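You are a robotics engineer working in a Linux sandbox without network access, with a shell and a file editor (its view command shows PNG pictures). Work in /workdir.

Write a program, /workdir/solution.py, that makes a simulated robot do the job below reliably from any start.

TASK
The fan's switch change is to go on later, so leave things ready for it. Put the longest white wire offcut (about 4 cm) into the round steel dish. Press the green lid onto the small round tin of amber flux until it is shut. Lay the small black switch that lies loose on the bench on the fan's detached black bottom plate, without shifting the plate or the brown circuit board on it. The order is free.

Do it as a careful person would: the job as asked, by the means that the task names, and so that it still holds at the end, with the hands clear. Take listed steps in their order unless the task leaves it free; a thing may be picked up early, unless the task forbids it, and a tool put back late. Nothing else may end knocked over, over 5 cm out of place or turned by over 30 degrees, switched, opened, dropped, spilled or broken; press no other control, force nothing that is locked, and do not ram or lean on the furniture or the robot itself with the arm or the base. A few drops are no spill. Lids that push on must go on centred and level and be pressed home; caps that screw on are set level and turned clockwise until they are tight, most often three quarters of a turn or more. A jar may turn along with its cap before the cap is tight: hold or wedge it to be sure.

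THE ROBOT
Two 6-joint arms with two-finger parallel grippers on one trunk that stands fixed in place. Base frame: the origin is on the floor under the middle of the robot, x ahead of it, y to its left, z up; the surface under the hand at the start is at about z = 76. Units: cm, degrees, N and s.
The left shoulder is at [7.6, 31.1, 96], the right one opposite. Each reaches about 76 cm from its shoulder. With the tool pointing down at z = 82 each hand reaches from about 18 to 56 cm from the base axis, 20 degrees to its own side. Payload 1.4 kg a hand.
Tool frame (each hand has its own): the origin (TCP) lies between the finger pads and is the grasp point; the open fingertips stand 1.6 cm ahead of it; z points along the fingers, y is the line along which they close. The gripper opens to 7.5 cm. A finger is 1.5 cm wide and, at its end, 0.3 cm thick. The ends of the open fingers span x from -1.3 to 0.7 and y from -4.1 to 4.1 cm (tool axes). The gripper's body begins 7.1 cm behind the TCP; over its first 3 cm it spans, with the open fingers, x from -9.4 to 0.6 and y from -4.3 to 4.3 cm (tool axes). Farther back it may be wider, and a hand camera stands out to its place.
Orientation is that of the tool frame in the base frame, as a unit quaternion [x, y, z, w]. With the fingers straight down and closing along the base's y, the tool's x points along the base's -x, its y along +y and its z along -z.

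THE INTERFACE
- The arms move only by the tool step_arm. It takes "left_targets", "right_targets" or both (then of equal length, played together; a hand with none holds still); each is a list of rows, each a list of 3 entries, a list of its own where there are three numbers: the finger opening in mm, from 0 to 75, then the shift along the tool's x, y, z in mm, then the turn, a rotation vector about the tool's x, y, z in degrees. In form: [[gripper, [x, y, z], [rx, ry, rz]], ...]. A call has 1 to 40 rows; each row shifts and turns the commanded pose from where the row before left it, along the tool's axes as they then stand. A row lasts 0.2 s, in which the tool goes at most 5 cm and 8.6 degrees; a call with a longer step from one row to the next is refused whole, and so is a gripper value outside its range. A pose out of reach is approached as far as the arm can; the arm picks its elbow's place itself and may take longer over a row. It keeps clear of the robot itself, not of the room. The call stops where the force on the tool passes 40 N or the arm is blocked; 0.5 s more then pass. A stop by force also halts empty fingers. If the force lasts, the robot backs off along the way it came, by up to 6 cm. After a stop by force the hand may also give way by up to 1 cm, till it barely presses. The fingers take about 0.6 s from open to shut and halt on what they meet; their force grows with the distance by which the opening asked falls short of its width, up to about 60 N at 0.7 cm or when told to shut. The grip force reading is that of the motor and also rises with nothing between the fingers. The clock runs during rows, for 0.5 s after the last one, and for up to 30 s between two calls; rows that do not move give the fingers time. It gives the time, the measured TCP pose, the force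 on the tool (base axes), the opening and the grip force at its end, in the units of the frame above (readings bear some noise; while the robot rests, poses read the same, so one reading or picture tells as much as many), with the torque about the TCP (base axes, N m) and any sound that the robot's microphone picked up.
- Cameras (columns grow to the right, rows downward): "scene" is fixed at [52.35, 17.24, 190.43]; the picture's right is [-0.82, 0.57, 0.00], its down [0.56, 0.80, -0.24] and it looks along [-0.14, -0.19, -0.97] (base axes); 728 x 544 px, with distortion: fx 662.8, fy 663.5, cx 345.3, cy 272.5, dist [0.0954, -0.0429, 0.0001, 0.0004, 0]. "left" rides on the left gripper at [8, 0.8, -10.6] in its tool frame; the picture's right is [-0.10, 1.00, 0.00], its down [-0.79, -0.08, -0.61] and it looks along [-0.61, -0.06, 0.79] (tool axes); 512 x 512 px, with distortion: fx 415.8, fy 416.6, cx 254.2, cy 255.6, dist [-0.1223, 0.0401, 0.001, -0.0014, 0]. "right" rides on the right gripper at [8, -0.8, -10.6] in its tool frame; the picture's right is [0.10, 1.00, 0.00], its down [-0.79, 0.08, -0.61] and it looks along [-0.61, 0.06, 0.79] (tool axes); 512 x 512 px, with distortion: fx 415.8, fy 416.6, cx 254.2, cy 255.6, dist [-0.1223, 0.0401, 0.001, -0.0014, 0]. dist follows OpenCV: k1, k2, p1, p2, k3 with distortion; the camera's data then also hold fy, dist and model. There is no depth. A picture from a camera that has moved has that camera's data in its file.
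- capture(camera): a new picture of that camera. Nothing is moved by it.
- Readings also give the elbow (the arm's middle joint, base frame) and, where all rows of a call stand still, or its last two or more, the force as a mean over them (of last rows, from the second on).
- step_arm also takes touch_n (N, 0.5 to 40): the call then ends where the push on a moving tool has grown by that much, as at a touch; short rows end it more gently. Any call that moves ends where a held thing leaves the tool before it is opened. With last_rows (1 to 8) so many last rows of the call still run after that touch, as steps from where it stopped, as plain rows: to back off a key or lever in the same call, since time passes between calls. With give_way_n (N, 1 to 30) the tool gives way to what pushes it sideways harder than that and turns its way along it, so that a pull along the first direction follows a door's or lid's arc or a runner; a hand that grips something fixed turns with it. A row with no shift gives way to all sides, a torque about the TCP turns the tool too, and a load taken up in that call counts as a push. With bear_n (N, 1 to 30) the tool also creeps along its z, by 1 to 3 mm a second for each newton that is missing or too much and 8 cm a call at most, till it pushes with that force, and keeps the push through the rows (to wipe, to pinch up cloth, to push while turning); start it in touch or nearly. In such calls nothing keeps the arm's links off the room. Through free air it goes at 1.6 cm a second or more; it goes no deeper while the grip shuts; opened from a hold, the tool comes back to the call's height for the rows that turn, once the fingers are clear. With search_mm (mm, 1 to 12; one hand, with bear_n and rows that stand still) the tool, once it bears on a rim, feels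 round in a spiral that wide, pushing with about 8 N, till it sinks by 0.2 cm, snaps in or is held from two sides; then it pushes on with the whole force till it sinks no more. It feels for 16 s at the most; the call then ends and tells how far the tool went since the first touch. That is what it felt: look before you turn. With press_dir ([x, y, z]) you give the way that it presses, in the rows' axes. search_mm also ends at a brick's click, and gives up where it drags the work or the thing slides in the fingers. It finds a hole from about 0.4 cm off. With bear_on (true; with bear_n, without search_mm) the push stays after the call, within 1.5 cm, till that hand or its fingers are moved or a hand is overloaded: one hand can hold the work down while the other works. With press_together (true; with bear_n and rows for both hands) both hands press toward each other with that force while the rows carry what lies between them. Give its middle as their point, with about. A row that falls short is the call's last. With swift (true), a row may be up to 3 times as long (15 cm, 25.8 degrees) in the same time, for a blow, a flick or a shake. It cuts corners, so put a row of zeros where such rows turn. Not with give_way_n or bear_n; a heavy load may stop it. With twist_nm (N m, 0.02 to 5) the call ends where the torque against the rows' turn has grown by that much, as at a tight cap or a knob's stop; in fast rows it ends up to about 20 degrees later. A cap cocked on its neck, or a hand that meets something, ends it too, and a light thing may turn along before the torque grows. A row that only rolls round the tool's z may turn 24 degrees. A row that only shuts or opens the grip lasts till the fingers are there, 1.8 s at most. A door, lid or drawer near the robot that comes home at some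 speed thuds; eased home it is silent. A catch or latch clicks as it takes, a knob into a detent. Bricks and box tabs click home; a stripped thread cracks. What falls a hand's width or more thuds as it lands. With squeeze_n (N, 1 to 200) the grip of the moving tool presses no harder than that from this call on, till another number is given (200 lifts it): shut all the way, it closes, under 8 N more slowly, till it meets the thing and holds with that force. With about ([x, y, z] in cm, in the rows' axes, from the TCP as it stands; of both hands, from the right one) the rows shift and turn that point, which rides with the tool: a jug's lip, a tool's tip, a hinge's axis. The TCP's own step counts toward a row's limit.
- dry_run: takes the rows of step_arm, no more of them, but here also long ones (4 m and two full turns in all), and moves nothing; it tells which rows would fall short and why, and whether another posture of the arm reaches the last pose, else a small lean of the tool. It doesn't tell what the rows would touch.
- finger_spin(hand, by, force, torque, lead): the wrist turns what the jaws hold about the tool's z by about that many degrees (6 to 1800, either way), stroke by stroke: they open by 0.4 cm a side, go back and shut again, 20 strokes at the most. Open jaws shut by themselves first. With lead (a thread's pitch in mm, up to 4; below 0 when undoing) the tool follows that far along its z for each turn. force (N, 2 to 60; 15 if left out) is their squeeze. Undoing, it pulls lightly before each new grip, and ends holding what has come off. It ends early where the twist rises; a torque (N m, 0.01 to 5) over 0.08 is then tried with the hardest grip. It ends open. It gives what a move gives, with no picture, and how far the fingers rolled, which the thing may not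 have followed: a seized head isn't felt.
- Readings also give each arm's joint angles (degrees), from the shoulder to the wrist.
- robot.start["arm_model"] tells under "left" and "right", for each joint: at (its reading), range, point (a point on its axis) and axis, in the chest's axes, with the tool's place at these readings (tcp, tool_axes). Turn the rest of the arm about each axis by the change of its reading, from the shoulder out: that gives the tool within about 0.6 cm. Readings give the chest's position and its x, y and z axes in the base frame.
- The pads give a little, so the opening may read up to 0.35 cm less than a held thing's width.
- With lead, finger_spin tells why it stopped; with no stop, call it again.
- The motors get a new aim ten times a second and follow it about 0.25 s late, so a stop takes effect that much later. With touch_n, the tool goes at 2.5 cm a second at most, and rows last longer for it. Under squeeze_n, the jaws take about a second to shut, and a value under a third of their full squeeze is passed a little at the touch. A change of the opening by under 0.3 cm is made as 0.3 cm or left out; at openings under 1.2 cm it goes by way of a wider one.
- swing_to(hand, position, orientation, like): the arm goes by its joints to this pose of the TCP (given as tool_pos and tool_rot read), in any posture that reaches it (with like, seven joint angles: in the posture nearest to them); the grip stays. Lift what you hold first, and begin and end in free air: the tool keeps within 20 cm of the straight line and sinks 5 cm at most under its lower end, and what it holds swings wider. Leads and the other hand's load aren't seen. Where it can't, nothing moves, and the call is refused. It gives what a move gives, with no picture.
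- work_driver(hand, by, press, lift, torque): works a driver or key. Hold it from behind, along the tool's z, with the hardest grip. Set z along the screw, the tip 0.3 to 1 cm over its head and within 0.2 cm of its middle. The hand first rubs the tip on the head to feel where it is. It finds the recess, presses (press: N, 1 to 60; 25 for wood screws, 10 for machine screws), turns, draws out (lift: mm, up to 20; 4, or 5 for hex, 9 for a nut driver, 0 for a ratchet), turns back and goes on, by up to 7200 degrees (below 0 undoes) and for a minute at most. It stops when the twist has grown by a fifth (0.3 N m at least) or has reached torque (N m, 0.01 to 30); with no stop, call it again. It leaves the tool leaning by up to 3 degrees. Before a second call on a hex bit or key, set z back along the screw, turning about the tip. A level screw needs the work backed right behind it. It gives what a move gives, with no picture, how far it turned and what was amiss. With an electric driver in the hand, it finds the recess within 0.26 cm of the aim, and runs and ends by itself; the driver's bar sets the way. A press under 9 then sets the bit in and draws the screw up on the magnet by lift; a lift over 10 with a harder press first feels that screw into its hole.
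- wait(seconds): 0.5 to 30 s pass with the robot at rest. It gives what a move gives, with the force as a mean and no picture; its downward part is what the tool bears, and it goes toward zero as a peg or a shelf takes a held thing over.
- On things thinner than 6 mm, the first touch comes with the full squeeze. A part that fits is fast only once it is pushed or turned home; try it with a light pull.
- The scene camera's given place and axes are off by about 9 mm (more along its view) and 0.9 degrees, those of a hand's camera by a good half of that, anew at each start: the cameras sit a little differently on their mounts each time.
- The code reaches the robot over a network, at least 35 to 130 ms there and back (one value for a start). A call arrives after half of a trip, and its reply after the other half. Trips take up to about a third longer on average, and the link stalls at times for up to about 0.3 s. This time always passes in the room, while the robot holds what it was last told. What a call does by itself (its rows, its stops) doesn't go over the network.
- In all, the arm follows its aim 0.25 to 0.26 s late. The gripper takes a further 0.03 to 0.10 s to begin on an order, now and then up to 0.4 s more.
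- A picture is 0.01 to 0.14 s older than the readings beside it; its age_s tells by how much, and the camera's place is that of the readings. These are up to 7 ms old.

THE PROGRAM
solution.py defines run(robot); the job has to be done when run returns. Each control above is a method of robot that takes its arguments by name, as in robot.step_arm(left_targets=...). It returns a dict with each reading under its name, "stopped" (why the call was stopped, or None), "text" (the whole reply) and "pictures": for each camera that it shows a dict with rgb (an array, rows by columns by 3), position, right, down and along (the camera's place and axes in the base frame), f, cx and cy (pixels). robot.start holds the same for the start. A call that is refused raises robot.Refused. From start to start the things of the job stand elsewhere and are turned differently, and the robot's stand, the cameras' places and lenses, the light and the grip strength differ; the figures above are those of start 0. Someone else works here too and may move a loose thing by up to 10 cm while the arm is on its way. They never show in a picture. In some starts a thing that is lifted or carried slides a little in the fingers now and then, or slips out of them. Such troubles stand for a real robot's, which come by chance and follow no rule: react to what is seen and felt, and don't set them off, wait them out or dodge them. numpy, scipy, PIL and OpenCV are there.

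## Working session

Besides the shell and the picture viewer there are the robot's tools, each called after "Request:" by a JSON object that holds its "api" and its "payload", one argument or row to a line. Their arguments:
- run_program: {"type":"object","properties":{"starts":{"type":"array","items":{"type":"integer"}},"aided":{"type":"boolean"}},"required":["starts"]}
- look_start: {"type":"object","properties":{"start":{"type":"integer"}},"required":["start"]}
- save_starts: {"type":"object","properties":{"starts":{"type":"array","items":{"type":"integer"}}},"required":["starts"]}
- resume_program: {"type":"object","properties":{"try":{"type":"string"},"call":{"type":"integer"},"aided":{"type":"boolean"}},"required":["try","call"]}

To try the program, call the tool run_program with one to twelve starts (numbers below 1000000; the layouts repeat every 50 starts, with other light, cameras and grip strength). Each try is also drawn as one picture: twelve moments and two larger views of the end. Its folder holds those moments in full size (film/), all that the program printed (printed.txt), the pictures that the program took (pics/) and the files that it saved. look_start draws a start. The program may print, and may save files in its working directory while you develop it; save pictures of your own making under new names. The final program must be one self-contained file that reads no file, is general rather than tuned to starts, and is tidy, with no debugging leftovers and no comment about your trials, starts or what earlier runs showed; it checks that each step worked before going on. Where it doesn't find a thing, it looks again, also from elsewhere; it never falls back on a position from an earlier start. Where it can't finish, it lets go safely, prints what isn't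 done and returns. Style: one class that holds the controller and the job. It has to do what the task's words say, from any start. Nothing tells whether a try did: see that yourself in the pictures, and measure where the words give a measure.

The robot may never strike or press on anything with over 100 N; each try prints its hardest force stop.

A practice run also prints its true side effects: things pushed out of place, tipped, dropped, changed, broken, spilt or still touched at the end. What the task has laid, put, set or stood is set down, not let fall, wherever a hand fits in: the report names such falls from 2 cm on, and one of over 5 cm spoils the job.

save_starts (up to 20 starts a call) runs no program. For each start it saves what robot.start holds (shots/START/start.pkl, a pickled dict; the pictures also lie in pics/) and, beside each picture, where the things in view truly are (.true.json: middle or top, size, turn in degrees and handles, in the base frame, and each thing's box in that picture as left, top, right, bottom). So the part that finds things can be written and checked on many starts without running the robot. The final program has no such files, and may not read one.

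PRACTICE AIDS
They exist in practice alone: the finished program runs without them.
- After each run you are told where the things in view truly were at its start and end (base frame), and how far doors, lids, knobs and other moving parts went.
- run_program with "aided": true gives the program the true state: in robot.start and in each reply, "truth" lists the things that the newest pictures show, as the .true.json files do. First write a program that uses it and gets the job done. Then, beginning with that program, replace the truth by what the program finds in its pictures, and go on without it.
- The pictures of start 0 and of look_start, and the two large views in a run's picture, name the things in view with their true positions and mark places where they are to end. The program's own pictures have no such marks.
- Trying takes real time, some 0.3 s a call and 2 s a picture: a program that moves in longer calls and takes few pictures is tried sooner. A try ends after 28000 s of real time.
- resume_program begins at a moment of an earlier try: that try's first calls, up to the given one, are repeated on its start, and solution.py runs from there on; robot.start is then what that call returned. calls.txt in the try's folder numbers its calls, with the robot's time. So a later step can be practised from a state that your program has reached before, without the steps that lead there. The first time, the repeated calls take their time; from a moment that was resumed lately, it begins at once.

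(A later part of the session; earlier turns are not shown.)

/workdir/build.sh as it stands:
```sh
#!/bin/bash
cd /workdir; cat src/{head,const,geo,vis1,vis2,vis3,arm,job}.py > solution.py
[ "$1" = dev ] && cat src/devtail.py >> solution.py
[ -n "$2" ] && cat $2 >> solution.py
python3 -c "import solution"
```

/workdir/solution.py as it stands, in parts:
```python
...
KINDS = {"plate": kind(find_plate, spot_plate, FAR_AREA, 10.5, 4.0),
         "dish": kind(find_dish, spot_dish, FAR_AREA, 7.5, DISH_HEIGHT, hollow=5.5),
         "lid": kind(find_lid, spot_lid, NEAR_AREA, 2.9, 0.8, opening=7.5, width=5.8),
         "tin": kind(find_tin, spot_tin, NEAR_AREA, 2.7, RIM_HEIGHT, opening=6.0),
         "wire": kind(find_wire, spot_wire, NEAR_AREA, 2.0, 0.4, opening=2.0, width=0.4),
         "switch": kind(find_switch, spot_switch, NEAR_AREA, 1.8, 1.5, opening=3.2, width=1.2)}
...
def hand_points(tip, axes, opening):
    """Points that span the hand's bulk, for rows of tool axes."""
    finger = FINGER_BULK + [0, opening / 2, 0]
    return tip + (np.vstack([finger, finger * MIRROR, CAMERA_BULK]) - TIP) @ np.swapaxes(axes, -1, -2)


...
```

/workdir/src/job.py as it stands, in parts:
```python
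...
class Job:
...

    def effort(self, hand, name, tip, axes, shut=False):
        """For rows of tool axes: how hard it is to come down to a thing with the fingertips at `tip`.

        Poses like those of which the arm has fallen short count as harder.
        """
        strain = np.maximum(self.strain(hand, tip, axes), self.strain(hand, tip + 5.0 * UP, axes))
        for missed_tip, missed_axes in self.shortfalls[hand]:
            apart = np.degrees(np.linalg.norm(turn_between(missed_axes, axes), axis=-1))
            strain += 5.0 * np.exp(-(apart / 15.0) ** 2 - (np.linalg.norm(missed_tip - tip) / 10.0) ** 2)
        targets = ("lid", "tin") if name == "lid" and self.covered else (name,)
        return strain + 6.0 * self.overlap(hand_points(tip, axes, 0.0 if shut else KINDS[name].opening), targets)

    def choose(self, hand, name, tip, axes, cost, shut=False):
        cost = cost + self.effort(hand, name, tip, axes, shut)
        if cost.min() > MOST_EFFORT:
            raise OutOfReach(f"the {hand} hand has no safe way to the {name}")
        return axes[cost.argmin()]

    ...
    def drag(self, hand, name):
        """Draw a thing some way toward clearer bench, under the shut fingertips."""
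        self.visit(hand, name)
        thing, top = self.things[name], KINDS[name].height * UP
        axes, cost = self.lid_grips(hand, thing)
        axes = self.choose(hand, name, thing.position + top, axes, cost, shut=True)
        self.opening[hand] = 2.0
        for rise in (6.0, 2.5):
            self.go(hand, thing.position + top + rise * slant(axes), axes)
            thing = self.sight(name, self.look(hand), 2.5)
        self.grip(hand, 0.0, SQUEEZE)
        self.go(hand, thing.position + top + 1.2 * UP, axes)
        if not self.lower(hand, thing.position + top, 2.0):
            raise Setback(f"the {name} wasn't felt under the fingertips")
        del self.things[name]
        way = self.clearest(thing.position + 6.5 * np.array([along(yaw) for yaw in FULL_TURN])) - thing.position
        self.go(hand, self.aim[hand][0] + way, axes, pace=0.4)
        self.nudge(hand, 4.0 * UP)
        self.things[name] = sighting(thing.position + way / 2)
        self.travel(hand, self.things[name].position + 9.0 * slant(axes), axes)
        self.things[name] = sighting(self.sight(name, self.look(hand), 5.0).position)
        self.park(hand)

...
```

```bash
cd /workdir && cat src/vis2.py
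```

```text
# Finding things in a picture laid flat

def plan_view(view, centre, half, cell, height):
    """The picture laid flat on the level `height` over the bench; rows run along x, columns along y."""
    xs, ys = (c + np.arange(-h, h + cell / 2, cell) for c, h in zip(centre[:2], np.broadcast_to(half, 2)))
    grid = np.stack(np.meshgrid(xs, ys, [BENCH_Z + height], indexing="ij"), axis=-1)[:, :, 0]
    pixels = project(view, grid)
    return SimpleNamespace(rgb=sample(view.rgb, pixels), seen=in_sight(view, pixels), grid=grid, cell=cell)


def stencil(plan, reach):
    span = np.arange(-round(reach / plan.cell), round(reach / plan.cell) + 1) * plan.cell
    return np.meshgrid(span, span, indexing="ij")


def mean_over(plan, image, shape, least=0.4):
    """The mean of the seen part of an image under a shape, at every place; NaN where too little is seen."""
    kernel, seen = (shape / shape.sum()).astype(np.float32), plan.seen.astype(np.float32)
    share = cv2.filter2D(seen, -1, kernel, borderType=cv2.BORDER_CONSTANT)
    total = cv2.filter2D(image.astype(np.float32) * seen, -1, kernel, borderType=cv2.BORDER_CONSTANT)
    return np.where(share > least, total / np.maximum(share, least), np.nan)


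def disc_and_surround(plan, image, radius, ring):
    """The mean over a disc, and the highest mean among eight sectors of a ring round it."""
    u, v = stencil(plan, ring[1])
    distance, sector = np.hypot(u, v), np.floor(np.arctan2(v, u) / (np.pi / 4)) % 8
    around = [mean_over(plan, image, (distance > ring[0]) & (distance < ring[1]) & (sector == k)) for k in range(8)]
    return mean_over(plan, image, distance < radius), np.fmax.reduce(around)


def edge_field(plan, faint, blur=0.8, sharp=False):
    """Each cell's edge direction as a doubled angle, so that it doesn't matter which side is brighter.

    With `sharp`, soft shadows and reflections are left out.
    """
    image = cv2.GaussianBlur(np.log(plan.rgb + 10), (0, 0), blur)
    if sharp:
        image -= cv2.GaussianBlur(image, (0, 0), 4 * blur)
    gx, gy = cv2.Sobel(image, cv2.CV_32F, 0, 1) / 8, cv2.Sobel(image, cv2.CV_32F, 1, 0) / 8
    weight = plan.seen / ((gx * gx + gy * gy).mean(axis=2) + faint ** 2)
    return [(part.mean(axis=2) * weight).astype(np.float32) for part in (gx * gx - gy * gy, 2 * gx * gy)]


def outline_score(plan, field, points, normals):
    """At every place: how well the edges follow an outline laid there (1 at best)."""
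    cells = np.round(points[:, :2] / plan.cell).astype(int)
    pad, doubled = np.abs(cells).max(), 2 * np.arctan2(normals[:, 1], normals[:, 0])
    score = 0.0
    for part, weights in zip(field, (np.cos(doubled), np.sin(doubled))):
        kernel = np.zeros((2 * pad + 1, 2 * pad + 1), np.float32)
        np.add.at(kernel, tuple((cells + pad).T), weights / len(points))
        score = score + cv2.filter2D(part, -1, kernel, borderType=cv2.BORDER_CONSTANT)
    return score


def peaks(plan, score, least, apart=3.0, count=5):
    """The best places of a score map, best first."""
    score, found = np.nan_to_num(score, nan=-9.0), []
    while len(found) < count and score.max() > least:
        place = plan.grid[np.unravel_index(score.argmax(), score.shape)]
        found.append(sighting(place, score=score.max()))
        score[np.linalg.norm(plan.grid - place, axis=-1) < apart] = -9.0
    return found


def sighting(position, yaw=0.0, score=0.0, foot=BENCH_Z, tilt=(0.0, 0.0)):
    """Where a thing stands (z is that of its foot), its heading, how well it was seen and how it seems tilted.

    It is `certain` to be there where the scene camera saw it arrive, and `tracked` once a hand camera has seen it.
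    """
    return SimpleNamespace(position=np.array([position[0], position[1], foot]), yaw=float(yaw), score=float(score),
                           tilt=np.array([tilt[0], tilt[1], 0.0]), certain=False, tracked=False)


def find_lid(view, centre, half):
    plan = plan_view(view, centre, half, 0.2, 0.6)
    red, green, blue = np.log(plan.rgb + 15).transpose(2, 0, 1)
    hue = np.minimum(green - red, 3 * (green - blue)).clip(-0.1, 0.35)
    inside, around = disc_and_surround(plan, hue, 2.7, (3.3, 4.3))
    return peaks(plan, inside - around, 0.08)


def find_tin(view, centre, half):
    """Round, amber things of the tin's size; glare can wash the amber out."""
    plan = plan_view(view, centre, np.add(half, 3.0), 0.2, RIM_HEIGHT)
    red, green, blue = np.log(plan.rgb + 15).transpose(2, 0, 1)
    amber = np.minimum(red - blue, 2 * (green - blue)).clip(0.0, 0.6)
    inside, around = disc_and_surround(plan, amber, 2.4, (2.9, 3.9))
    warm = disc_and_surround(plan, red - green, 2.4, (2.9, 3.9))[0] > 0.0
    rim = circle(np.zeros(5), RIM_RADIUS)[0]
    return peaks(plan, warm * (outline_score(plan, edge_field(plan, 0.08), rim, rim) + 0.5 * (inside - around)), 0.4)


def find_wire(view, centre, half):
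    """Straight pale bars of the offcut's length and thickness; its thin tail is left out."""
    plan = plan_view(view, centre, half, 0.08, WIRE_RADIUS)
    image = cv2.GaussianBlur(np.log(plan.rgb[..., 1:].mean(axis=2) + 15), (0, 0), 0.8)
    image = cv2.morphologyEx(image, cv2.MORPH_OPEN, np.ones((3, 3), np.uint8))
    ridge = cv2.morphologyEx(image, cv2.MORPH_TOPHAT, cv2.getStructuringElement(cv2.MORPH_ELLIPSE, (13, 13)))
    crest = cv2.dilate(ridge, np.ones((15, 15), np.uint8))
    bars = (ridge > 0.48 * crest) & (ridge > 0.08) & plan.seen
    _, labels, stats, _ = cv2.connectedComponentsWithStats(bars.astype(np.uint8))
    found = []
    for label in np.flatnonzero(np.abs(stats[:, cv2.CC_STAT_AREA] * plan.cell ** 2 - 1.7) < 1.0):
        points = plan.grid[labels == label][:, :2]
        spread, directions = np.linalg.eigh(np.cov(points.T))
        width, length = np.sqrt(12 * spread)
        if abs(length - WIRE_LENGTH) < 0.7 and 0.25 < width < 0.7:
            found.append(sighting(points.mean(axis=0), heading(directions[:, 1]), ridge[labels == label].mean()))
    return sorted(found, key=lambda seen: -seen.score)


def find_switch(view, centre, half):
    """Small things that stand out from the bare bench all round them."""
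    plan = plan_view(view, centre, np.add(half, 3.0), 0.15, 0.6)
    grey = cv2.GaussianBlur(plan.rgb.mean(axis=2), (0, 0), 0.7)
    usual = np.median(grey[plan.seen]) if plan.seen.any() else 0
    ground = cv2.medianBlur(np.where(plan.seen, grey, usual).astype(np.uint8), 27)
    contrast = np.abs(np.log((grey + 10) / (ground + 10.0)))
    inside, around = disc_and_surround(plan, (contrast - 0.15).clip(0, 0.5), 1.4, (2.0, 3.0))
    within = (np.abs(plan.grid[..., :2] - centre[:2]) <= half).all(axis=-1)
    return peaks(plan, np.where(within, inside.clip(0, 0.12) + 0.1 * inside - 4 * around, 0), 0.01, count=8)


def find_changes(view, earlier, centre, half):
    """Small patches in which two pictures of a fixed camera differ."""
    plan, before = (plan_view(picture, centre, half, 0.2, 1.0) for picture in (view, earlier))
    change = cv2.GaussianBlur(np.log((plan.rgb + 25) / (before.rgb + 25)), (0, 0), 0.8)
    change = np.abs(change - cv2.GaussianBlur(change, (0, 0), 8)).max(axis=2)
    disc = np.hypot(*stencil(plan, 1.6)) < 1.6
    return peaks(plan, mean_over(plan, (change - 0.06).clip(0, 0.2), disc), 0.008, apart=4.0, count=8)


def placed(points, x):
    """Points of a model that stands at x[:3] and heads x[3] degrees."""
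    return x[:3] + np.asarray(points, float) @ turn(np.radians(x[3]) * UP).T


def shape_outline(view, parts, place, yaw):
    """The edges of convex parts as this camera sees them on the level of `place`, and their normals."""
    lines = []
    for part in parts:
        corners = placed(part, np.r_[place, yaw])
        flat = view.place + (corners - view.place) * ((place[2] - view.place[2]) / (corners[:, 2:] - view.place[2]))
        hull = cv2.convexHull((flat - place)[:, :2].astype(np.float32))[:, 0]
        lines.append(polyline(np.vstack([hull, hull[:1]]), 0.08))
    points, tangents = (np.vstack(part) for part in zip(*lines))
    return points, tangents[:, ::-1] * [1, -1]


def match_shape(view, parts, middle, half, yaws):
    """Place and heading of a small thing whose middle lies within `half` of this one, seen from close by."""
    plan = plan_view(view, middle, half + 2.0, 0.045, middle[2] - BENCH_Z)
    field = edge_field(plan, 0.02, 1.0, sharp=True)
    within = np.linalg.norm(plan.grid - middle, axis=-1) < half
    found = [sighting(middle)]
    for yaw in yaws:
        score = within * outline_score(plan, field, *shape_outline(view, parts, middle, yaw))
        found += [sighting(seen.position, yaw, seen.score) for seen in peaks(plan, score, 0.0, count=1)]
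    return max(found, key=lambda seen: seen.score)


def match_wire(view, foot, half, yaws=HALF_TURN):
    return match_shape(view, [WIRE_SHAPE], foot + WIRE_RADIUS * UP, half, yaws)


def match_switch(view, foot, half, yaws=FULL_TURN):
    """The best match among the ways in which the switch can rest."""
    found = []
    for roll, dip, weight in SWITCH_RESTS:
        axes = Rotation.from_euler("xy", [roll, dip], degrees=True)
        body, cover, flange, button = (axes.apply(part) for part in SWITCH_PARTS)
        tops = [part[np.argsort(-part[:, 2])[:4]] for part in (body if roll else cover, flange)]
        found.append(match_shape(view, [body, button] + tops, foot + SWITCH_MIDDLE * UP, half, yaws))
        found[-1].score *= weight
    return max(found, key=lambda seen: seen.score)


def find_dish(view, centre, half):
    """Round rims of the dish's size."""
    plan = plan_view(view, centre, np.add(half, DISH_RADIUS), 0.2, DISH_HEIGHT)
    rim = circle(np.zeros(5), DISH_RADIUS)[0]
    return peaks(plan, outline_score(plan, edge_field(plan, 0.04), rim, rim), 0.3, apart=8.0)


def find_plate(view, centre, half):
    """The black plate by its outline; the brown board on it tells which way round it lies."""
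    plan = plan_view(view, centre, np.add(half, 11.0), 0.3, PLATE_OUTLINE[0, 2])
    field, (points, tangents) = edge_field(plan, 0.12), polyline(PLATE_OUTLINE, 0.3)
    found = []
    for yaw in range(-180, 180, 3):
        pose = np.array([0, 0, 0, yaw])
        score = outline_score(plan, field, placed(points, pose), placed(np.cross(tangents, UP), pose))
        for seen in peaks(plan, score, 0.35, count=1):
            marks = [sample(view.rgb, project(view, placed(polyline(line, 0.2)[0], np.r_[seen.position, yaw])))
                     for line in (BOARD_LINE, HOUSING_LINE)]
            brown, black = (np.median(np.log((rgb[:, 0] + 10) / (rgb[:, 1] + 10))) for rgb in marks)
            found.append(sighting(seen.position, yaw, seen.score + np.clip(brown - black, -0.15, 0.15)))
    return sorted(found, key=lambda seen: -seen.score)[:1]


def match_housing(view, plate, half):
    """The plate's pose from close by, by its housing's corner and vents; their size tells how far off they are."""
    middle = np.array([-6.0, 5.4, CLEAR_PATCH[2]])
    lines = [polyline(HOUSING_CORNER, 0.15)] + [polyline(vent, 0.07) for vent in VENTS]
    points, tangents = (np.vstack(part) for part in zip(*lines))
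    found = [sighting(plate.position, plate.yaw)]
    for rise in np.arange(-1.5, 2.1, 0.25):
        plan = plan_view(view, placed(middle, np.r_[plate.position, plate.yaw]), half + 3.0, 0.07, middle[2] + rise)
        field = edge_field(plan, 0.05, 0.8)
        for yaw in plate.yaw + np.arange(-12, 13, 3):
            pose = np.array([0, 0, 0, yaw])
            score = outline_score(plan, field, placed(points - middle, pose), placed(np.cross(tangents, UP), pose))
            for seen in peaks(plan, score, 0.0, count=1):
                found.append(sighting(seen.position - placed(middle, pose), yaw, seen.score, BENCH_Z + rise))
    return max(found, key=lambda seen: seen.score)
```

```bash
cd /workdir && rm -rf src_v5 && cp -r src src_v5 && python3 - <<'EOF'
import re
p='src/job.py'
s=open(p).read()
s=s.replace("def effort(self, hand, name, tip, axes, shut=False):","def effort(self, hand, name, tip, axes, opening=None):")
s=s.replace("hand_points(tip, axes, 0.0 if shut else KINDS[name].opening), targets)","hand_points(tip, axes, opening or KINDS[name].opening), targets)")
s=s.replace("def choose(self, hand, name, tip, axes, cost, shut=False):\n        cost = cost + self.effort(hand, name, tip, axes, shut)","def choose(self, hand, name, tip, axes, cost, opening=None):\n        cost = cost + self.effort(hand, name, tip, axes, opening)")
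s=s.replace("""        axes = self.choose(hand, name, thing.position + top, axes, cost, shut=True)
        self.opening[hand] = 2.0
""","""        self.opening[hand] = 2.0
        axes = self.choose(hand, name, thing.position + top, axes, cost, self.opening[hand])
""")
open(p,'w').write(s)
EOF
diff src_v5/job.py src/job.py; ./build.sh; awk 'length>120' solution.py; grep -n "open(\|pickle\|print(" solution.py; wc -l solution.py; python3 -m pyflakes solution.py 2>&1 | head; cat src/devtail.py | head -70
```

```text
299c299
<     def effort(self, hand, name, tip, axes, shut=False):
---
>     def effort(self, hand, name, tip, axes, opening=None):
309c309
<         return strain + 6.0 * self.overlap(hand_points(tip, axes, 0.0 if shut else KINDS[name].opening), targets)
---
>         return strain + 6.0 * self.overlap(hand_points(tip, axes, opening or KINDS[name].opening), targets)
311,312c311,312
<     def choose(self, hand, name, tip, axes, cost, shut=False):
<         cost = cost + self.effort(hand, name, tip, axes, shut)
---
>     def choose(self, hand, name, tip, axes, cost, opening=None):
>         cost = cost + self.effort(hand, name, tip, axes, opening)
395d394
<         axes = self.choose(hand, name, thing.position + top, axes, cost, shut=True)
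396a396
>         axes = self.choose(hand, name, thing.position + top, axes, cost, self.opening[hand])
685:        print("Not done: " + "; ".join(undone) if undone else "Done.")
1305 solution.py
python3.13: No module named pyflakes


import pickle, traceback, functools, time
np.set_printoptions(precision=2, suppress=True, linewidth=250)
class _Rec:
    def __init__(s, robot):
        s.r = robot; s.start = robot.start; s.Refused = robot.Refused; s.log = [('start', {}, dict(robot.start))]; s.truth = {}; s.t = 0; s.npic = 0
        s.f = open('trace.txt', 'w')
    def p(s, *a): print('%6.1f #%d' % (s.t, len(s.log) - 1), *a, file=s.f, flush=True)
    def __getattr__(s, name):
        def call(**k):
            try: r = getattr(s.r, name)(**k)
            except s.Refused as e:
                s.p('REFUSED', name, e); raise
            s.log.append((name, k, dict(r))); s.t = r.get('time_s', s.t)
            for t in r.get('truth') or []: s.truth[t['name']] = t
            extra = [l for l in r['text'].split('\n') if name == 'step_arm' and not l.startswith(('left_', 'right_', 'time', 'chest', 'left j', 'right j'))]
            if extra: s.p('   !!', extra)
            return r
        return call
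_N = {'wire': 'white wire offcut', 'lid': 'flux tin lid', 'tin': 'flux tin', 'switch': 'new power switch', 'dish': 'screw dish', 'plate': 'fan bottom plate'}
def _fmt(x):
    if isinstance(x, SimpleNamespace) and hasattr(x, 'score'): return '%s y%.0f s%.2f%s' % (x.position, x.yaw, x.score, ' t%s' % np.degrees(x.tilt[:2]) if x.tilt.any() else '')
    if isinstance(x, SimpleNamespace): return 'view'
    if isinstance(x, np.ndarray) and x.shape == (3, 3): return '<%.0f,%.0f,%.0f>' % (yaw_of(x), pitch_of(x), np.degrees(np.arcsin(x[2, 1])))
    if isinstance(x, np.ndarray) and x.size > 9 or callable(x): return '..'
    if isinstance(x, tuple): return ' '.join(_fmt(v) for v in x)
    if isinstance(x, float): return '%.2f' % x
    return str(x)
def run(robot):
    R = _Rec(robot); notes = []; t0 = time.time()
    def wrap_(n, f):
        @functools.wraps(f)
        def g(self, *a, **k):
            try: r = f(self, *a, **k)
            except Exception as e:
                if not getattr(e, 'told', 0):
                    e.told = 1; R.p('XX', n, repr(e)); notes.append('%d:%s' % (len(R.log) - 1, str(e)[:45]))
                raise
            h = a[0] if a and isinstance(a[0], str) and a[0] in SIDES else None; x = ''
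            if h: x = 'tip %s lag %.2f w %.2f F %.1f' % (self.pose(h)[0], (self.pose(h)[0] - self.aim[h][0])[2], self.width(h), self.force(h)[2])
            if n == 'sight' and _N[a[0]] in R.truth: t = R.truth[_N[a[0]]]; x += ' TRUE %s y%s t%s' % (t['centre'], t['yaw'], t['tilt'])
            if n in ('lid_over_rim', 'release', 'lower', 'press_lid') and 'flux tin lid' in R.truth and 'flux tin' in R.truth and gap(np.array(R.truth['flux tin lid']['centre']), np.array(R.truth['flux tin']['centre'])) < 4:
                x += ' TRUE lid-tin %s t%s' % (np.subtract(R.truth['flux tin lid']['centre'], R.truth['flux tin']['centre']), R.truth['flux tin lid']['tilt'])
            if n == 'lid_over_rim': x += ' askew %.1f' % np.degrees(np.linalg.norm(np.cross(normal_of(r[0]), turn(self.things['tin'].tilt) @ UP)))
            if n == 'survey': x = '; '.join('%s %s' % (k_, _fmt(v)) for k_, v in self.things.items())
            if n == 'relay': notes.append('relay')
            R.p(n, *[_fmt(v) for v in a], '->', _fmt(r), x)
            return r
        return g
    for n in ['survey', 'sight', 'choose', 'lower', 'pick', 'release', 'lid_over_rim', 'press_lid', 'seat_lid', 'confirm', 'search', 'relay', 'drag', 'carry', 'set_down', 'stow_wire', 'lay_switch', 'shut_tin', 'tidy_up']:
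        if hasattr(Job, n): setattr(Job, n, wrap_(n, getattr(Job, n)))
    def spy(n):
        f = globals()[n]
        def g(*a):
            r = f(*a)
            if len(a) == 3 and a[1][2] > 77: R.p('  ', n, _fmt(r))
            return r
        globals()[n] = g
    spy('match_wire'); spy('match_switch')
    try: Job(R).run()
    except Exception: traceback.print_exc(file=R.f); print('CRASH', traceback.format_exc()[-300:])
    finally:
        print(notes, 't', R.t, 'calls', len(R.log), 'real %.0f' % (time.time() - t0)); R.f.close(); pickle.dump(R.log, open('log.pkl', 'wb'))
```

```bash
cd /workdir && ./build.sh dev && tail -3 solution.py | cut -c1-100
```

```text
    except Exception: traceback.print_exc(file=R.f); print('CRASH', traceback.format_exc()[-300:])
    finally:
        print(notes, 't', R.t, 'calls', len(R.log), 'real %.0f' % (time.time() - t0)); R.f.close(); 
```

Request:
{"api": "run_program", "payload": {
  "starts": [61,63,64,67,69,71,72,74]
}}

```text
start 61: the program ran to its end; ended at 201 s after 184 calls; force stops 0; side effects: none; picture: runs/027_start61/film.png
truly, at the start (base frame, cm): white wire offcut middle [39.7, 16.9, 76.2], turned -147.0 degrees; screw dish middle [55.0, 22.0, 78.1], turned -90.0 degrees; flux tin lid middle [30.3, -14.8, 76.4], turned -31.0 degrees; flux tin middle [39.5, 7.8, 76.9], turned -131.0 degrees; new power switch middle [36.1, -5.5, 76.7], turned -56.0 degrees; fan bottom plate middle [60.4, -11.4, 78.7], turned -68.0 degrees; new power switch button middle [37.0, -6.8, 76.4], slid to -0.0 (shut 0.0, open 0.3); torch charging plug middle [28.8, -35.1, 79.7], turned -90.0 degrees; torch slider middle [23.1, -35.5, 79.2], slid to 0.0 (shut 0.0, open 0.7); yellow torch middle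 [24.9, -35.5, 77.5], turned -90.0 degrees; teal cross screwdriver middle [64.3, 16.2, 77.4], turned 38.0 degrees; red meter lead middle [50.3, 40.4, 76.3]; worn power switch button middle [58.1, -22.8, 80.7], slid to -0.0 (shut 0.0, open 0.3); worn power switch middle [58.9, -21.4, 80.5], turned -118.0 degrees; red battery connector middle [61.1, -12.2, 80.7], turned -68.0 degrees; soldering iron switch middle [24.9, -43.5, 80.0], turned to -12.0 degrees (shut -12.0, open 12.0)
truly, at the end (base frame, cm): white wire offcut middle [54.1, 22.5, 77.6], turned 173.0 degrees; screw dish middle [55.0, 22.0, 78.1], turned -90.0 degrees; flux tin lid middle [40.0, 7.4, 77.6], turned -4.0 degrees; flux tin middle [40.0, 7.4, 76.9], turned -131.0 degrees; new power switch middle [55.3, -8.4, 80.7], turned 24.0 degrees; fan bottom plate middle [60.4, -11.4, 78.7], turned -68.0 degrees; soldering iron plug middle [25.3, -50.8, 81.0], turned -90.0 degrees; soldering iron switch middle [24.9, -43.5, 80.0], turned to -12.0 degrees (shut -12.0, open 12.0); power strip plug middle [34.3, -50.8, 81.0], turned -90.0 degrees; power strip switch middle [34.0, -43.5, 80.0], turned to 12.0 degrees (shut -12.0, open 12.0); torch charging plug middle [28.8, -35.1, 79.7], turned -90.0 degrees; torch slider middle [23.1, -35.5, 79.2], slid to 0.0 (shut 0.0, open 0.7); yellow torch middle [24.9, -35.5, 77.5], turned -90.0 degrees; power strip cord middle [44.5, -43.5, 79.0]; red meter lead middle [50.3, 40.4, 76.3]; charger lead middle [51.5, -36.1, 77.8]
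truly, parts that move: new power switch button slides from 0 (shut) to 3 (open) mm: -0 at the start, -0 to -0 on the way, -0 at the end; torch slider slides from 0 (shut) to 7 (open) mm: 0 at the start, 0 to 0 on the way, 0 at the end; worn power switch button slides from 0 (shut) to 3 (open) mm: -0 at the start, -0 to -0 on the way, -0 at the end; soldering iron switch turns from -12 (shut) to 12 (open) degrees: -12 at the start, -12 to -12 on the way, -12 at the end; power strip switch turns from -12 (shut) to 12 (open) degrees: 12 at the start, 12 to 12 on the way, 12 at the end; night lamp slider slides from 0 (shut) to 5 (open) mm: 0 at the start, 0 to 0 on the way, 0 at the end; fan speed slider slides from 0 (shut) to 5 (open) mm: 0 at the start, 0 to 0 on the way, 0 at the end
Done.
["57:the switch isn't where it was"] t 200.7 calls 185 real 174

start 63: the program ran to its end; ended at 224 s after 192 calls; force stops 0; side effects: none; picture: runs/027_start63/film.png
truly, at the start (base frame, cm): white wire offcut middle [35.2, 8.7, 76.2], turned 78.0 degrees; screw dish middle [55.0, 17.0, 78.1], turned -90.0 degrees; flux tin lid middle [32.4, -20.1, 76.4], turned -64.0 degrees; flux tin middle [36.3, -4.8, 76.9], turned 28.0 degrees; new power switch middle [44.5, -16.9, 76.7], turned -30.0 degrees; fan bottom plate middle [60.4, -16.4, 78.7], turned -68.0 degrees; torch charging plug middle [28.8, -40.1, 79.7], turned -90.0 degrees; new power switch button middle [45.9, -17.7, 76.4], slid to -0.0 (shut 0.0, open 0.3); yellow torch middle [24.9, -40.5, 77.5], turned -90.0 degrees; worn power switch button middle [58.1, -27.8, 80.7], slid to -0.0 (shut 0.0, open 0.3); power strip switch middle [34.0, -48.5, 80.0], turned to 12.0 degrees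 (shut -12.0, open 12.0); worn power switch middle [58.9, -26.4, 80.5], turned -118.0 degrees; soldering iron switch middle [24.9, -48.5, 80.0], turned to -12.0 degrees (shut -12.0, open 12.0); fan speed slider middle [60.5, -26.9, 81.2], slid to 0.0 (shut 0.0, open 0.5); charger lead middle [51.5, -41.1, 77.8]; red battery connector middle [61.1, -17.2, 80.7], turned -68.0 degrees
truly, at the end (base frame, cm): white wire offcut middle [54.2, 17.3, 77.6], turned 166.0 degrees; screw dish middle [55.0, 17.0, 78.1], turned -90.0 degrees; flux tin lid middle [36.3, -4.8, 77.6], turned -47.0 degrees; flux tin middle [36.3, -4.8, 76.9], turned 28.0 degrees; new power switch middle [55.4, -13.2, 80.7], turned 18.0 degrees; fan bottom plate middle [60.4, -16.4, 78.7], turned -68.0 degrees; soldering iron switch middle [24.9, -48.5, 80.0], turned to -12.0 degrees (shut -12.0, open 12.0); soldering iron plug middle [25.3, -55.8, 81.0], turned -90.0 degrees; torch charging plug middle [28.8, -40.1, 79.7], turned -90.0 degrees; power strip switch middle [34.0, -48.5, 80.0], turned to 12.0 degrees (shut -12.0, open 12.0); torch slider middle [23.1, -40.5, 79.2], slid to 0.0 (shut 0.0, open 0.7); power strip plug middle [34.3, -55.8, 81.0], turned -90.0 degrees; yellow torch middle [24.9, -40.5, 77.5], turned -90.0 degrees; power strip cord middle [44.5, -48.5, 79.0]; charger lead middle [51.5, -41.1, 77.8]; black meter lead middle [52.5, 53.3, 76.3]
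truly, parts that move: new power switch button slides from 0 (shut) to 3 (open) mm: -0 at the start, -0 to -0 on the way, -0 at the end; worn power switch button slides from 0 (shut) to 3 (open) mm: -0 at the start, -0 to -0 on the way, -0 at the end; power strip switch turns from -12 (shut) to 12 (open) degrees: 12 at the start, 12 to 12 on the way, 12 at the end; soldering iron switch turns from -12 (shut) to 12 (open) degrees: -12 at the start, -12 to -12 on the way, -12 at the end; fan speed slider slides from 0 (shut) to 5 (open) mm: 0 at the start, 0 to 0 on the way, 0 at the end; torch slider slides from 0 (shut) to 7 (open) mm: 0 at the start, 0 to 0 on the way, 0 at the end; night lamp slider slides from 0 (shut) to 5 (open) mm: 0 at the start, 0 to 0 on the way, 0 at the end
Done.
["10:the wire isn't where it was"] t 223.7 calls 193 real 184

start 64: the program ran to its end; ended at 206 s after 186 calls; force stops 0; side effects: none; picture: runs/027_start64/film.png
truly, at the start (base frame, cm): white wire offcut middle [35.8, 13.4, 76.2], turned -40.0 degrees; screw dish middle [55.0, 22.0, 78.1], turned -90.0 degrees; flux tin lid middle [26.8, -13.5, 76.4], turned 171.0 degrees; flux tin middle [32.8, -3.7, 76.9], turned -55.0 degrees; new power switch middle [42.0, -11.6, 76.7], turned 164.0 degrees; fan bottom plate middle [60.4, -11.4, 78.7], turned -68.0 degrees; new power switch button middle [40.4, -11.2, 76.4], slid to -0.0 (shut 0.0, open 0.3); torch slider middle [23.1, -35.5, 79.2], slid to 0.0 (shut 0.0, open 0.7); yellow torch middle [24.9, -35.5, 77.5], turned -90.0 degrees; worn power switch button middle [58.1, -22.8, 80.7], slid to -0.0 (shut 0.0, open 0.3); worn power switch middle [58.9, -21.4, 80.5], turned -118.0 degrees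; power strip switch middle [34.0, -43.5, 80.0], turned to 12.0 degrees (shut -12.0, open 12.0); red battery connector middle [61.1, -12.2, 80.7], turned -68.0 degrees; fan speed slider middle [60.5, -21.9, 81.2], slid to 0.0 (shut 0.0, open 0.5); red battery wire middle [62.3, -11.0, 81.5]; black battery wire middle [61.1, -8.9, 79.6]
truly, at the end (base frame, cm): white wire offcut middle [54.3, 22.1, 77.6], turned -10.0 degrees; screw dish middle [55.0, 22.0, 78.1], turned -90.0 degrees; flux tin lid middle [32.8, -3.7, 77.6], turned 170.0 degrees; new power switch middle [56.2, -8.2, 80.7], turned -159.0 degrees; fan bottom plate middle [60.4, -11.4, 78.7], turned -68.0 degrees; soldering iron plug middle [25.3, -50.8, 81.0], turned -90.0 degrees; soldering iron switch middle [24.9, -43.5, 80.0], turned to -12.0 degrees (shut -12.0, open 12.0); power strip plug middle [34.3, -50.8, 81.0], turned -90.0 degrees; power strip switch middle [34.0, -43.5, 80.0], turned to 12.0 degrees (shut -12.0, open 12.0); torch charging plug middle [28.8, -35.1, 79.7], turned -90.0 degrees; torch slider middle [23.1, -35.5, 79.2], slid to 0.0 (shut 0.0, open 0.7); yellow torch middle [24.9, -35.5, 77.5], turned -90.0 degrees; power strip cord middle [44.5, -43.5, 79.0]; red meter lead middle [50.3, 40.4, 76.3]; charger lead middle [51.5, -36.1, 77.8]; soldering iron cord middle [36.4, -54.6, 66.2]
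truly, parts that move: new power switch button slides from 0 (shut) to 3 (open) mm: -0 at the start, -0 to 0.1 on the way, -0 at the end; torch slider slides from 0 (shut) to 7 (open) mm: 0 at the start, 0 to 0 on the way, 0 at the end; worn power switch button slides from 0 (shut) to 3 (open) mm: -0 at the start, -0 to -0 on the way, -0 at the end; power strip switch turns from -12 (shut) to 12 (open) degrees: 12 at the start, 12 to 12 on the way, 12 at the end; fan speed slider slides from 0 (shut) to 5 (open) mm: 0 at the start, 0 to 0 on the way, 0 at the end; soldering iron switch turns from -12 (shut) to 12 (open) degrees: -12 at the start, -12 to -12 on the way, -12 at the end; night lamp slider slides from 0 (shut) to 5 (open) mm: 0 at the start, 0 to 0 on the way, 0 at the end
Done.
[] t 205.9 calls 187 real 176

start 67: the program ran to its end; ended at 183 s after 171 calls; force stops 0; side effects: none; picture: runs/027_start67/film.png
truly, at the start (base frame, cm): white wire offcut middle [43.0, 16.4, 76.2], turned -159.0 degrees; screw dish middle [55.0, 22.0, 78.1], turned -90.0 degrees; flux tin lid middle [40.5, -4.7, 76.4], turned 37.0 degrees; flux tin middle [29.3, 1.5, 76.9], turned -48.0 degrees; new power switch middle [29.5, -12.3, 76.7], turned 147.0 degrees; fan bottom plate middle [60.4, -11.4, 78.7], turned -68.0 degrees; new power switch button middle [28.2, -11.4, 76.4], slid to -0.0 (shut 0.0, open 0.3); torch charging plug middle [28.8, -35.1, 79.7], turned -90.0 degrees; torch slider middle [23.1, -35.5, 79.2], slid to 0.0 (shut 0.0, open 0.7); yellow torch middle [24.9, -35.5, 77.5], turned -90.0 degrees; teal cross screwdriver middle [64.3, 16.2, 77.4], turned 38.0 degrees; red meter lead middle [50.3, 40.4, 76.3];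 worn power switch button middle [58.1, -22.8, 80.7], slid to -0.0 (shut 0.0, open 0.3); soldering iron switch middle [24.9, -43.5, 80.0], turned to -12.0 degrees (shut -12.0, open 12.0); worn power switch middle [58.9, -21.4, 80.5], turned -118.0 degrees; red battery connector middle [61.1, -12.2, 80.7], turned -68.0 degrees
truly, at the end (base frame, cm): white wire offcut middle [54.1, 22.4, 77.6], turned 169.0 degrees; screw dish middle [55.0, 22.0, 78.1], turned -90.0 degrees; flux tin lid middle [29.3, 1.5, 77.6], turned 33.0 degrees; flux tin middle [29.3, 1.5, 76.9], turned -47.0 degrees; new power switch middle [55.1, -8.5, 80.7], turned 26.0 degrees; fan bottom plate middle [60.4, -11.4, 78.7], turned -68.0 degrees; soldering iron plug middle [25.3, -50.8, 81.0], turned -90.0 degrees; soldering iron switch middle [24.9, -43.5, 80.0], turned to -12.0 degrees (shut -12.0, open 12.0); power strip plug middle [34.3, -50.8, 81.0], turned -90.0 degrees; power strip switch middle [34.0, -43.5, 80.0], turned to 12.0 degrees (shut -12.0, open 12.0); torch charging plug middle [28.8, -35.1, 79.7], turned -90.0 degrees; torch slider middle [23.1, -35.5, 79.2], slid to 0.0 (shut 0.0, open 0.7); yellow torch middle [24.9, -35.5, 77.5], turned -90.0 degrees; power strip cord middle [44.5, -43.5, 79.0]; red meter lead middle [50.3, 40.4, 76.3]; charger lead middle [51.5, -36.1, 77.8]
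truly, parts that move: new power switch button slides from 0 (shut) to 3 (open) mm: -0 at the start, -0 to -0 on the way, -0 at the end; torch slider slides from 0 (shut) to 7 (open) mm: 0 at the start, 0 to 0 on the way, 0 at the end; worn power switch button slides from 0 (shut) to 3 (open) mm: -0 at the start, -0 to -0 on the way, -0 at the end; soldering iron switch turns from -12 (shut) to 12 (open) degrees: -12 at the start, -12 to -12 on the way, -12 at the end; power strip switch turns from -12 (shut) to 12 (open) degrees: 12 at the start, 12 to 12 on the way, 12 at the end; night lamp slider slides from 0 (shut) to 5 (open) mm: 0 at the start, 0 to 0 on the way, 0 at the end
Done.
[] t 183.3 calls 172 real 153

start 69: the program ran to its end; ended at 204 s after 182 calls; force stops 0; side effects: none; picture: runs/027_start69/film.png
truly, at the start (base frame, cm): white wire offcut middle [51.3, 12.7, 76.2], turned 10.0 degrees; screw dish middle [60.0, 22.0, 78.1], turned -90.0 degrees; flux tin lid middle [44.8, -5.4, 76.4], turned -97.0 degrees; flux tin middle [28.3, 0.0, 76.9], turned -119.0 degrees; new power switch middle [40.2, -23.1, 76.7], turned -76.0 degrees; fan bottom plate middle [65.4, -11.4, 78.7], turned -68.0 degrees; new power switch button middle [40.6, -24.7, 76.4], slid to -0.0 (shut 0.0, open 0.3); torch charging plug middle [33.8, -35.1, 79.7], turned -90.0 degrees; yellow torch middle [29.9, -35.5, 77.5], turned -90.0 degrees; worn power switch button middle [63.1, -22.8, 80.7], slid to -0.0 (shut 0.0, open 0.3); power strip cord middle [49.5, -43.5, 79.0]; worn power switch middle [63.9, -21.4, 80.5], turned -118.0 degrees; charger lead middle [56.5, -36.1, 77.8]; red battery connector middle [66.1, -12.2, 80.7],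 turned -68.0 degrees; teal cross screwdriver middle [69.3, 16.2, 77.4], turned 38.0 degrees; red meter lead middle [55.3, 40.4, 76.3]
truly, at the end (base frame, cm): white wire offcut middle [59.0, 22.3, 77.6], turned -10.0 degrees; screw dish middle [60.0, 22.0, 78.1], turned -90.0 degrees; flux tin lid middle [28.3, 0.0, 77.6], turned -76.0 degrees; new power switch middle [60.6, -8.3, 80.7], turned 26.0 degrees; fan bottom plate middle [65.4, -11.4, 78.7], turned -68.0 degrees; soldering iron plug middle [30.3, -50.8, 81.0], turned -90.0 degrees; soldering iron switch middle [29.9, -43.5, 80.0], turned to -12.0 degrees (shut -12.0, open 12.0); power strip plug middle [39.3, -50.8, 81.0], turned -90.0 degrees; torch slider middle [28.1, -35.5, 79.2], slid to 0.0 (shut 0.0, open 0.7); power strip switch middle [39.0, -43.5, 80.0], turned to 12.0 degrees (shut -12.0, open 12.0); torch charging plug middle [33.8, -35.1, 79.7], turned -90.0 degrees; yellow torch middle [29.9, -35.5, 77.5], turned -90.0 degrees; power strip cord middle [49.5, -43.5, 79.0]; soldering iron cord middle [41.4, -54.6, 66.2]; red meter lead middle [55.3, 40.4, 76.3]; charger lead middle [56.5, -36.1, 77.8]
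truly, parts that move: new power switch button slides from 0 (shut) to 3 (open) mm: -0 at the start, -0 to -0 on the way, -0 at the end; worn power switch button slides from 0 (shut) to 3 (open) mm: -0 at the start, -0 to -0 on the way, -0 at the end; voltmeter dial turns from 0 (shut) to 90 (open) degrees: 0 at the start, 0 to 0 on the way, 0 at the end; torch slider slides from 0 (shut) to 7 (open) mm: 0 at the start, 0 to 0 on the way, 0 at the end; soldering iron switch turns from -12 (shut) to 12 (open) degrees: -12 at the start, -12 to -12 on the way, -12 at the end; fan speed slider slides from 0 (shut) to 5 (open) mm: 0 at the start, 0 to 0 on the way, 0 at the end; night lamp slider slides from 0 (shut) to 5 (open) mm: 0 at the start, 0 to 0 on the way, 0 at the end; power strip switch turns from -12 (shut) to 12 (open) degrees: 12 at the start, 12 to 12 on the way, 12 at the end
Done.
["55:the switch isn't where it was"] t 203.9 calls 183 real 177

start 71: the program ran to its end; ended at 205 s after 197 calls; force stops 0; side effects: none; picture: runs/027_start71/film.png
truly, at the start (base frame, cm): white wire offcut middle [43.7, 20.2, 76.2], turned 108.0 degrees; screw dish middle [55.0, 22.0, 78.1], turned -90.0 degrees; flux tin lid middle [30.4, -16.5, 76.4], turned -159.0 degrees; flux tin middle [41.6, -6.3, 76.9], turned 25.0 degrees; new power switch middle [34.1, -1.5, 76.7], turned 25.0 degrees; fan bottom plate middle [60.4, -11.4, 78.7], turned -68.0 degrees; new power switch button middle [35.6, -0.8, 76.4], slid to -0.0 (shut 0.0, open 0.3); torch charging plug middle [28.8, -35.1, 79.7], turned -90.0 degrees; torch slider middle [23.1, -35.5, 79.2], slid to 0.0 (shut 0.0, open 0.7); yellow torch middle [24.9, -35.5, 77.5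], turned -90.0 degrees; worn power switch button middle [58.1, -22.8, 80.7], slid to -0.0 (shut 0.0, open 0.3); worn power switch middle [58.9, -21.4, 80.5], turned -118.0 degrees; red battery connector middle [61.1, -12.2, 80.7], turned -68.0 degrees; fan speed slider middle [60.5, -21.9, 81.2], slid to 0.0 (shut 0.0, open 0.5); red battery wire middle [62.3, -11.0, 81.5]; power strip switch middle [34.0, -43.5, 80.0], turned to 12.0 degrees (shut -12.0, open 12.0)
truly, at the end (base frame, cm): white wire offcut middle [53.9, 22.5, 77.6], turned 171.0 degrees; screw dish middle [55.0, 22.0, 78.1], turned -90.0 degrees; flux tin lid middle [41.6, -6.3, 77.6], turned -152.0 degrees; flux tin middle [41.6, -6.3, 76.9], turned 25.0 degrees; new power switch middle [55.3, -8.1, 80.7], turned 27.0 degrees; fan bottom plate middle [60.4, -11.4, 78.7], turned -68.0 degrees; soldering iron plug middle [25.3, -50.8, 81.0], turned -90.0 degrees; soldering iron switch middle [24.9, -43.5, 80.0], turned to -12.0 degrees (shut -12.0, open 12.0); power strip plug middle [34.3, -50.8, 81.0], turned -90.0 degrees; power strip switch middle [34.0, -43.5, 80.0], turned to 12.0 degrees (shut -12.0, open 12.0); torch charging plug middle [28.8, -35.1, 79.7], turned -90.0 degrees; torch slider middle [23.1, -35.5, 79.2], slid to 0.0 (shut 0.0, open 0.7); yellow torch middle [24.9, -35.5, 77.5], turned -90.0 degrees; power strip cord middle [44.5, -43.5, 79.0]; red meter lead middle [50.3, 40.4, 76.3]; charger lead middle [51.5, -36.1, 77.8]
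truly, parts that move: new power switch button slides from 0 (shut) to 3 (open) mm: -0 at the start, -0 to -0 on the way, -0 at the end; torch slider slides from 0 (shut) to 7 (open) mm: 0 at the start, 0 to 0 on the way, 0 at the end; worn power switch button slides from 0 (shut) to 3 (open) mm: -0 at the start, -0 to -0 on the way, -0 at the end; fan speed slider slides from 0 (shut) to 5 (open) mm: 0 at the start, 0 to 0 on the way, 0 at the end; power strip switch turns from -12 (shut) to 12 (open) degrees: 12 at the start, 12 to 12 on the way, 12 at the end; soldering iron switch turns from -12 (shut) to 12 (open) degrees: -12 at the start, -12 to -12 on the way, -12 at the end; night lamp slider slides from 0 (shut) to 5 (open) mm: 0 at the start, 0 to 0 on the way, 0 at the end
Done.
[] t 204.5 calls 198 real 173

start 72: the program ran to its end; ended at 185 s after 174 calls; force stops 0; side effects: none; picture: runs/027_start72/film.png
truly, at the start (base frame, cm): white wire offcut middle [43.3, 18.7, 76.2], turned -48.0 degrees; screw dish middle [55.0, 22.0, 78.1], turned -90.0 degrees; flux tin lid middle [26.9, -11.1, 76.4], turned -48.0 degrees; flux tin middle [31.9, 12.9, 76.9], turned 37.0 degrees; new power switch middle [36.0, -13.8, 76.7], turned 125.0 degrees; fan bottom plate middle [60.4, -11.4, 78.7], turned -68.0 degrees; new power switch button middle [35.1, -12.5, 76.4], slid to -0.0 (shut 0.0, open 0.3); yellow torch middle [24.9, -35.5, 77.5], turned -90.0 degrees; worn power switch button middle [58.1, -22.8, 80.7], slid to -0.0 (shut 0.0, open 0.3); worn power switch middle [58.9, -21.4, 80.5], turned -118.0 degrees; red battery connector middle [61.1, -12.2, 80.7], turned -68.0 degrees; red battery wire middle [62.3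, -11.0, 81.5]; black battery wire middle [61.1, -8.9, 79.6]; teal cross screwdriver middle [64.3, 16.2, 77.4], turned 38.0 degrees; fan control board middle [61.9, -17.9, 80.7], turned -118.0 degrees; power strip switch middle [34.0, -43.5, 80.0], turned to 12.0 degrees (shut -12.0, open 12.0)
truly, at the end (base frame, cm): white wire offcut middle [54.3, 22.0, 77.6], turned -11.0 degrees; screw dish middle [55.0, 22.0, 78.1], turned -90.0 degrees; flux tin lid middle [31.9, 12.9, 77.6], turned -20.0 degrees; flux tin middle [31.9, 12.9, 76.9], turned 38.0 degrees; new power switch middle [55.3, -8.5, 80.7], turned 34.0 degrees; fan bottom plate middle [60.4, -11.4, 78.7], turned -68.0 degrees; soldering iron plug middle [25.3, -50.8, 81.0], turned -90.0 degrees; soldering iron switch middle [24.9, -43.5, 80.0], turned to -12.0 degrees (shut -12.0, open 12.0); power strip plug middle [34.3, -50.8, 81.0], turned -90.0 degrees; power strip switch middle [34.0, -43.5, 80.0], turned to 12.0 degrees (shut -12.0, open 12.0); torch charging plug middle [28.8, -35.1, 79.7], turned -90.0 degrees; torch slider middle [23.1, -35.5, 79.2], slid to 0.0 (shut 0.0, open 0.7); yellow torch middle [24.9, -35.5, 77.5], turned -90.0 degrees; power strip cord middle [44.5, -43.5, 79.0]; red meter lead middle [50.3, 40.4, 76.3]; soldering iron cord middle [36.4, -54.6, 66.2]
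truly, parts that move: new power switch button slides from 0 (shut) to 3 (open) mm: -0 at the start, -0 to -0 on the way, -0 at the end; worn power switch button slides from 0 (shut) to 3 (open) mm: -0 at the start, -0 to -0 on the way, -0 at the end; power strip switch turns from -12 (shut) to 12 (open) degrees: 12 at the start, 12 to 12 on the way, 12 at the end; soldering iron switch turns from -12 (shut) to 12 (open) degrees: -12 at the start, -12 to -12 on the way, -12 at the end; torch slider slides from 0 (shut) to 7 (open) mm: 0 at the start, 0 to 0 on the way, 0 at the end; night lamp slider slides from 0 (shut) to 5 (open) mm: 0 at the start, 0 to 0 on the way, 0 at the end
Done.
[] t 184.6 calls 175 real 158

start 74: the program ran to its end; ended at 193 s after 175 calls; force stops 0; side effects: none; picture: runs/027_start74/film.png
truly, at the start (base frame, cm): white wire offcut middle [50.3, 4.1, 76.2], turned 115.0 degrees; screw dish middle [60.0, 17.0, 78.1], turned -90.0 degrees; flux tin lid middle [33.2, -10.7, 76.4], turned 9.0 degrees; flux tin middle [37.4, 5.5, 76.9], turned 16.0 degrees; new power switch middle [41.0, -11.5, 76.7], turned 29.0 degrees; fan bottom plate middle [65.4, -16.4, 78.7], turned -68.0 degrees; new power switch button middle [42.4, -10.7, 76.4], slid to -0.0 (shut 0.0, open 0.3); torch charging plug middle [33.8, -40.1, 79.7], turned -90.0 degrees; torch slider middle [28.1, -40.5, 79.2], slid to 0.0 (shut 0.0, open 0.7); yellow torch middle [29.9, -40.5, 77.5], turned -90.0 degrees; soldering iron switch middle [29.9, -48.5, 80.0], turned to -12.0 degrees (shut -12.0, open 12.0); power strip switch middle [39.0, -48.5, 80.0], turned to 12.0 degrees (shut -12.0, open 12.0); red meter lead middle [55.3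, 35.4, 76.3]; worn power switch button middle [63.1, -27.8, 80.7], slid to -0.0 (shut 0.0, open 0.3); worn power switch middle [63.9, -26.4, 80.5], turned -118.0 degrees; red battery connector middle [66.1, -17.2, 80.7], turned -68.0 degrees
truly, at the end (base frame, cm): white wire offcut middle [58.9, 17.4, 77.6], turned 167.0 degrees; screw dish middle [60.0, 17.0, 78.1], turned -90.0 degrees; flux tin lid middle [37.4, 5.5, 77.6], turned 23.0 degrees; flux tin middle [37.4, 5.5, 76.9], turned 15.0 degrees; new power switch middle [59.7, -13.8, 80.7], turned 23.0 degrees; fan bottom plate middle [65.4, -16.4, 78.7], turned -68.0 degrees; soldering iron switch middle [29.9, -48.5, 80.0], turned to -12.0 degrees (shut -12.0, open 12.0); soldering iron plug middle [30.3, -55.8, 81.0], turned -90.0 degrees; torch slider middle [28.1, -40.5, 79.2], slid to 0.0 (shut 0.0, open 0.7); torch charging plug middle [33.8, -40.1, 79.7], turned -90.0 degrees; yellow torch middle [29.9, -40.5, 77.5], turned -90.0 degrees; power strip switch middle [39.0, -48.5, 80.0], turned to 12.0 degrees (shut -12.0, open 12.0); power strip plug middle [39.3, -55.8, 81.0], turned -90.0 degrees; power strip cord middle [49.5, -48.5, 79.0]; charger lead middle [56.5, -41.1, 77.8]; soldering iron cord middle [41.4, -59.6, 66.2]
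truly, parts that move: new power switch button slides from 0 (shut) to 3 (open) mm: -0 at the start, -0 to -0 on the way, -0 at the end; torch slider slides from 0 (shut) to 7 (open) mm: 0 at the start, 0 to 0 on the way, 0 at the end; soldering iron switch turns from -12 (shut) to 12 (open) degrees: -12 at the start, -12 to -12 on the way, -12 at the end; power strip switch turns from -12 (shut) to 12 (open) degrees: 12 at the start, 12 to 12 on the way, 12 at the end; worn power switch button slides from 0 (shut) to 3 (open) mm: -0 at the start, -0 to -0 on the way, -0 at the end; night lamp slider slides from 0 (shut) to 5 (open) mm: 0 at the start, 0 to 0 on the way, 0 at the end
Done.
[] t 192.6 calls 176 real 164
```

```bash
cd /workdir && ./build.sh && tail -4 solution.py && grep -c "pickle\|traceback\|open(" solution.py; awk 'length>120' solution.py; md5sum solution.py; cp solution.py final_candidate.py
```

```text
def run(robot):
    Job(robot).run()
0
0bbba70efa0e075fe788c869f6a18744  solution.py
```

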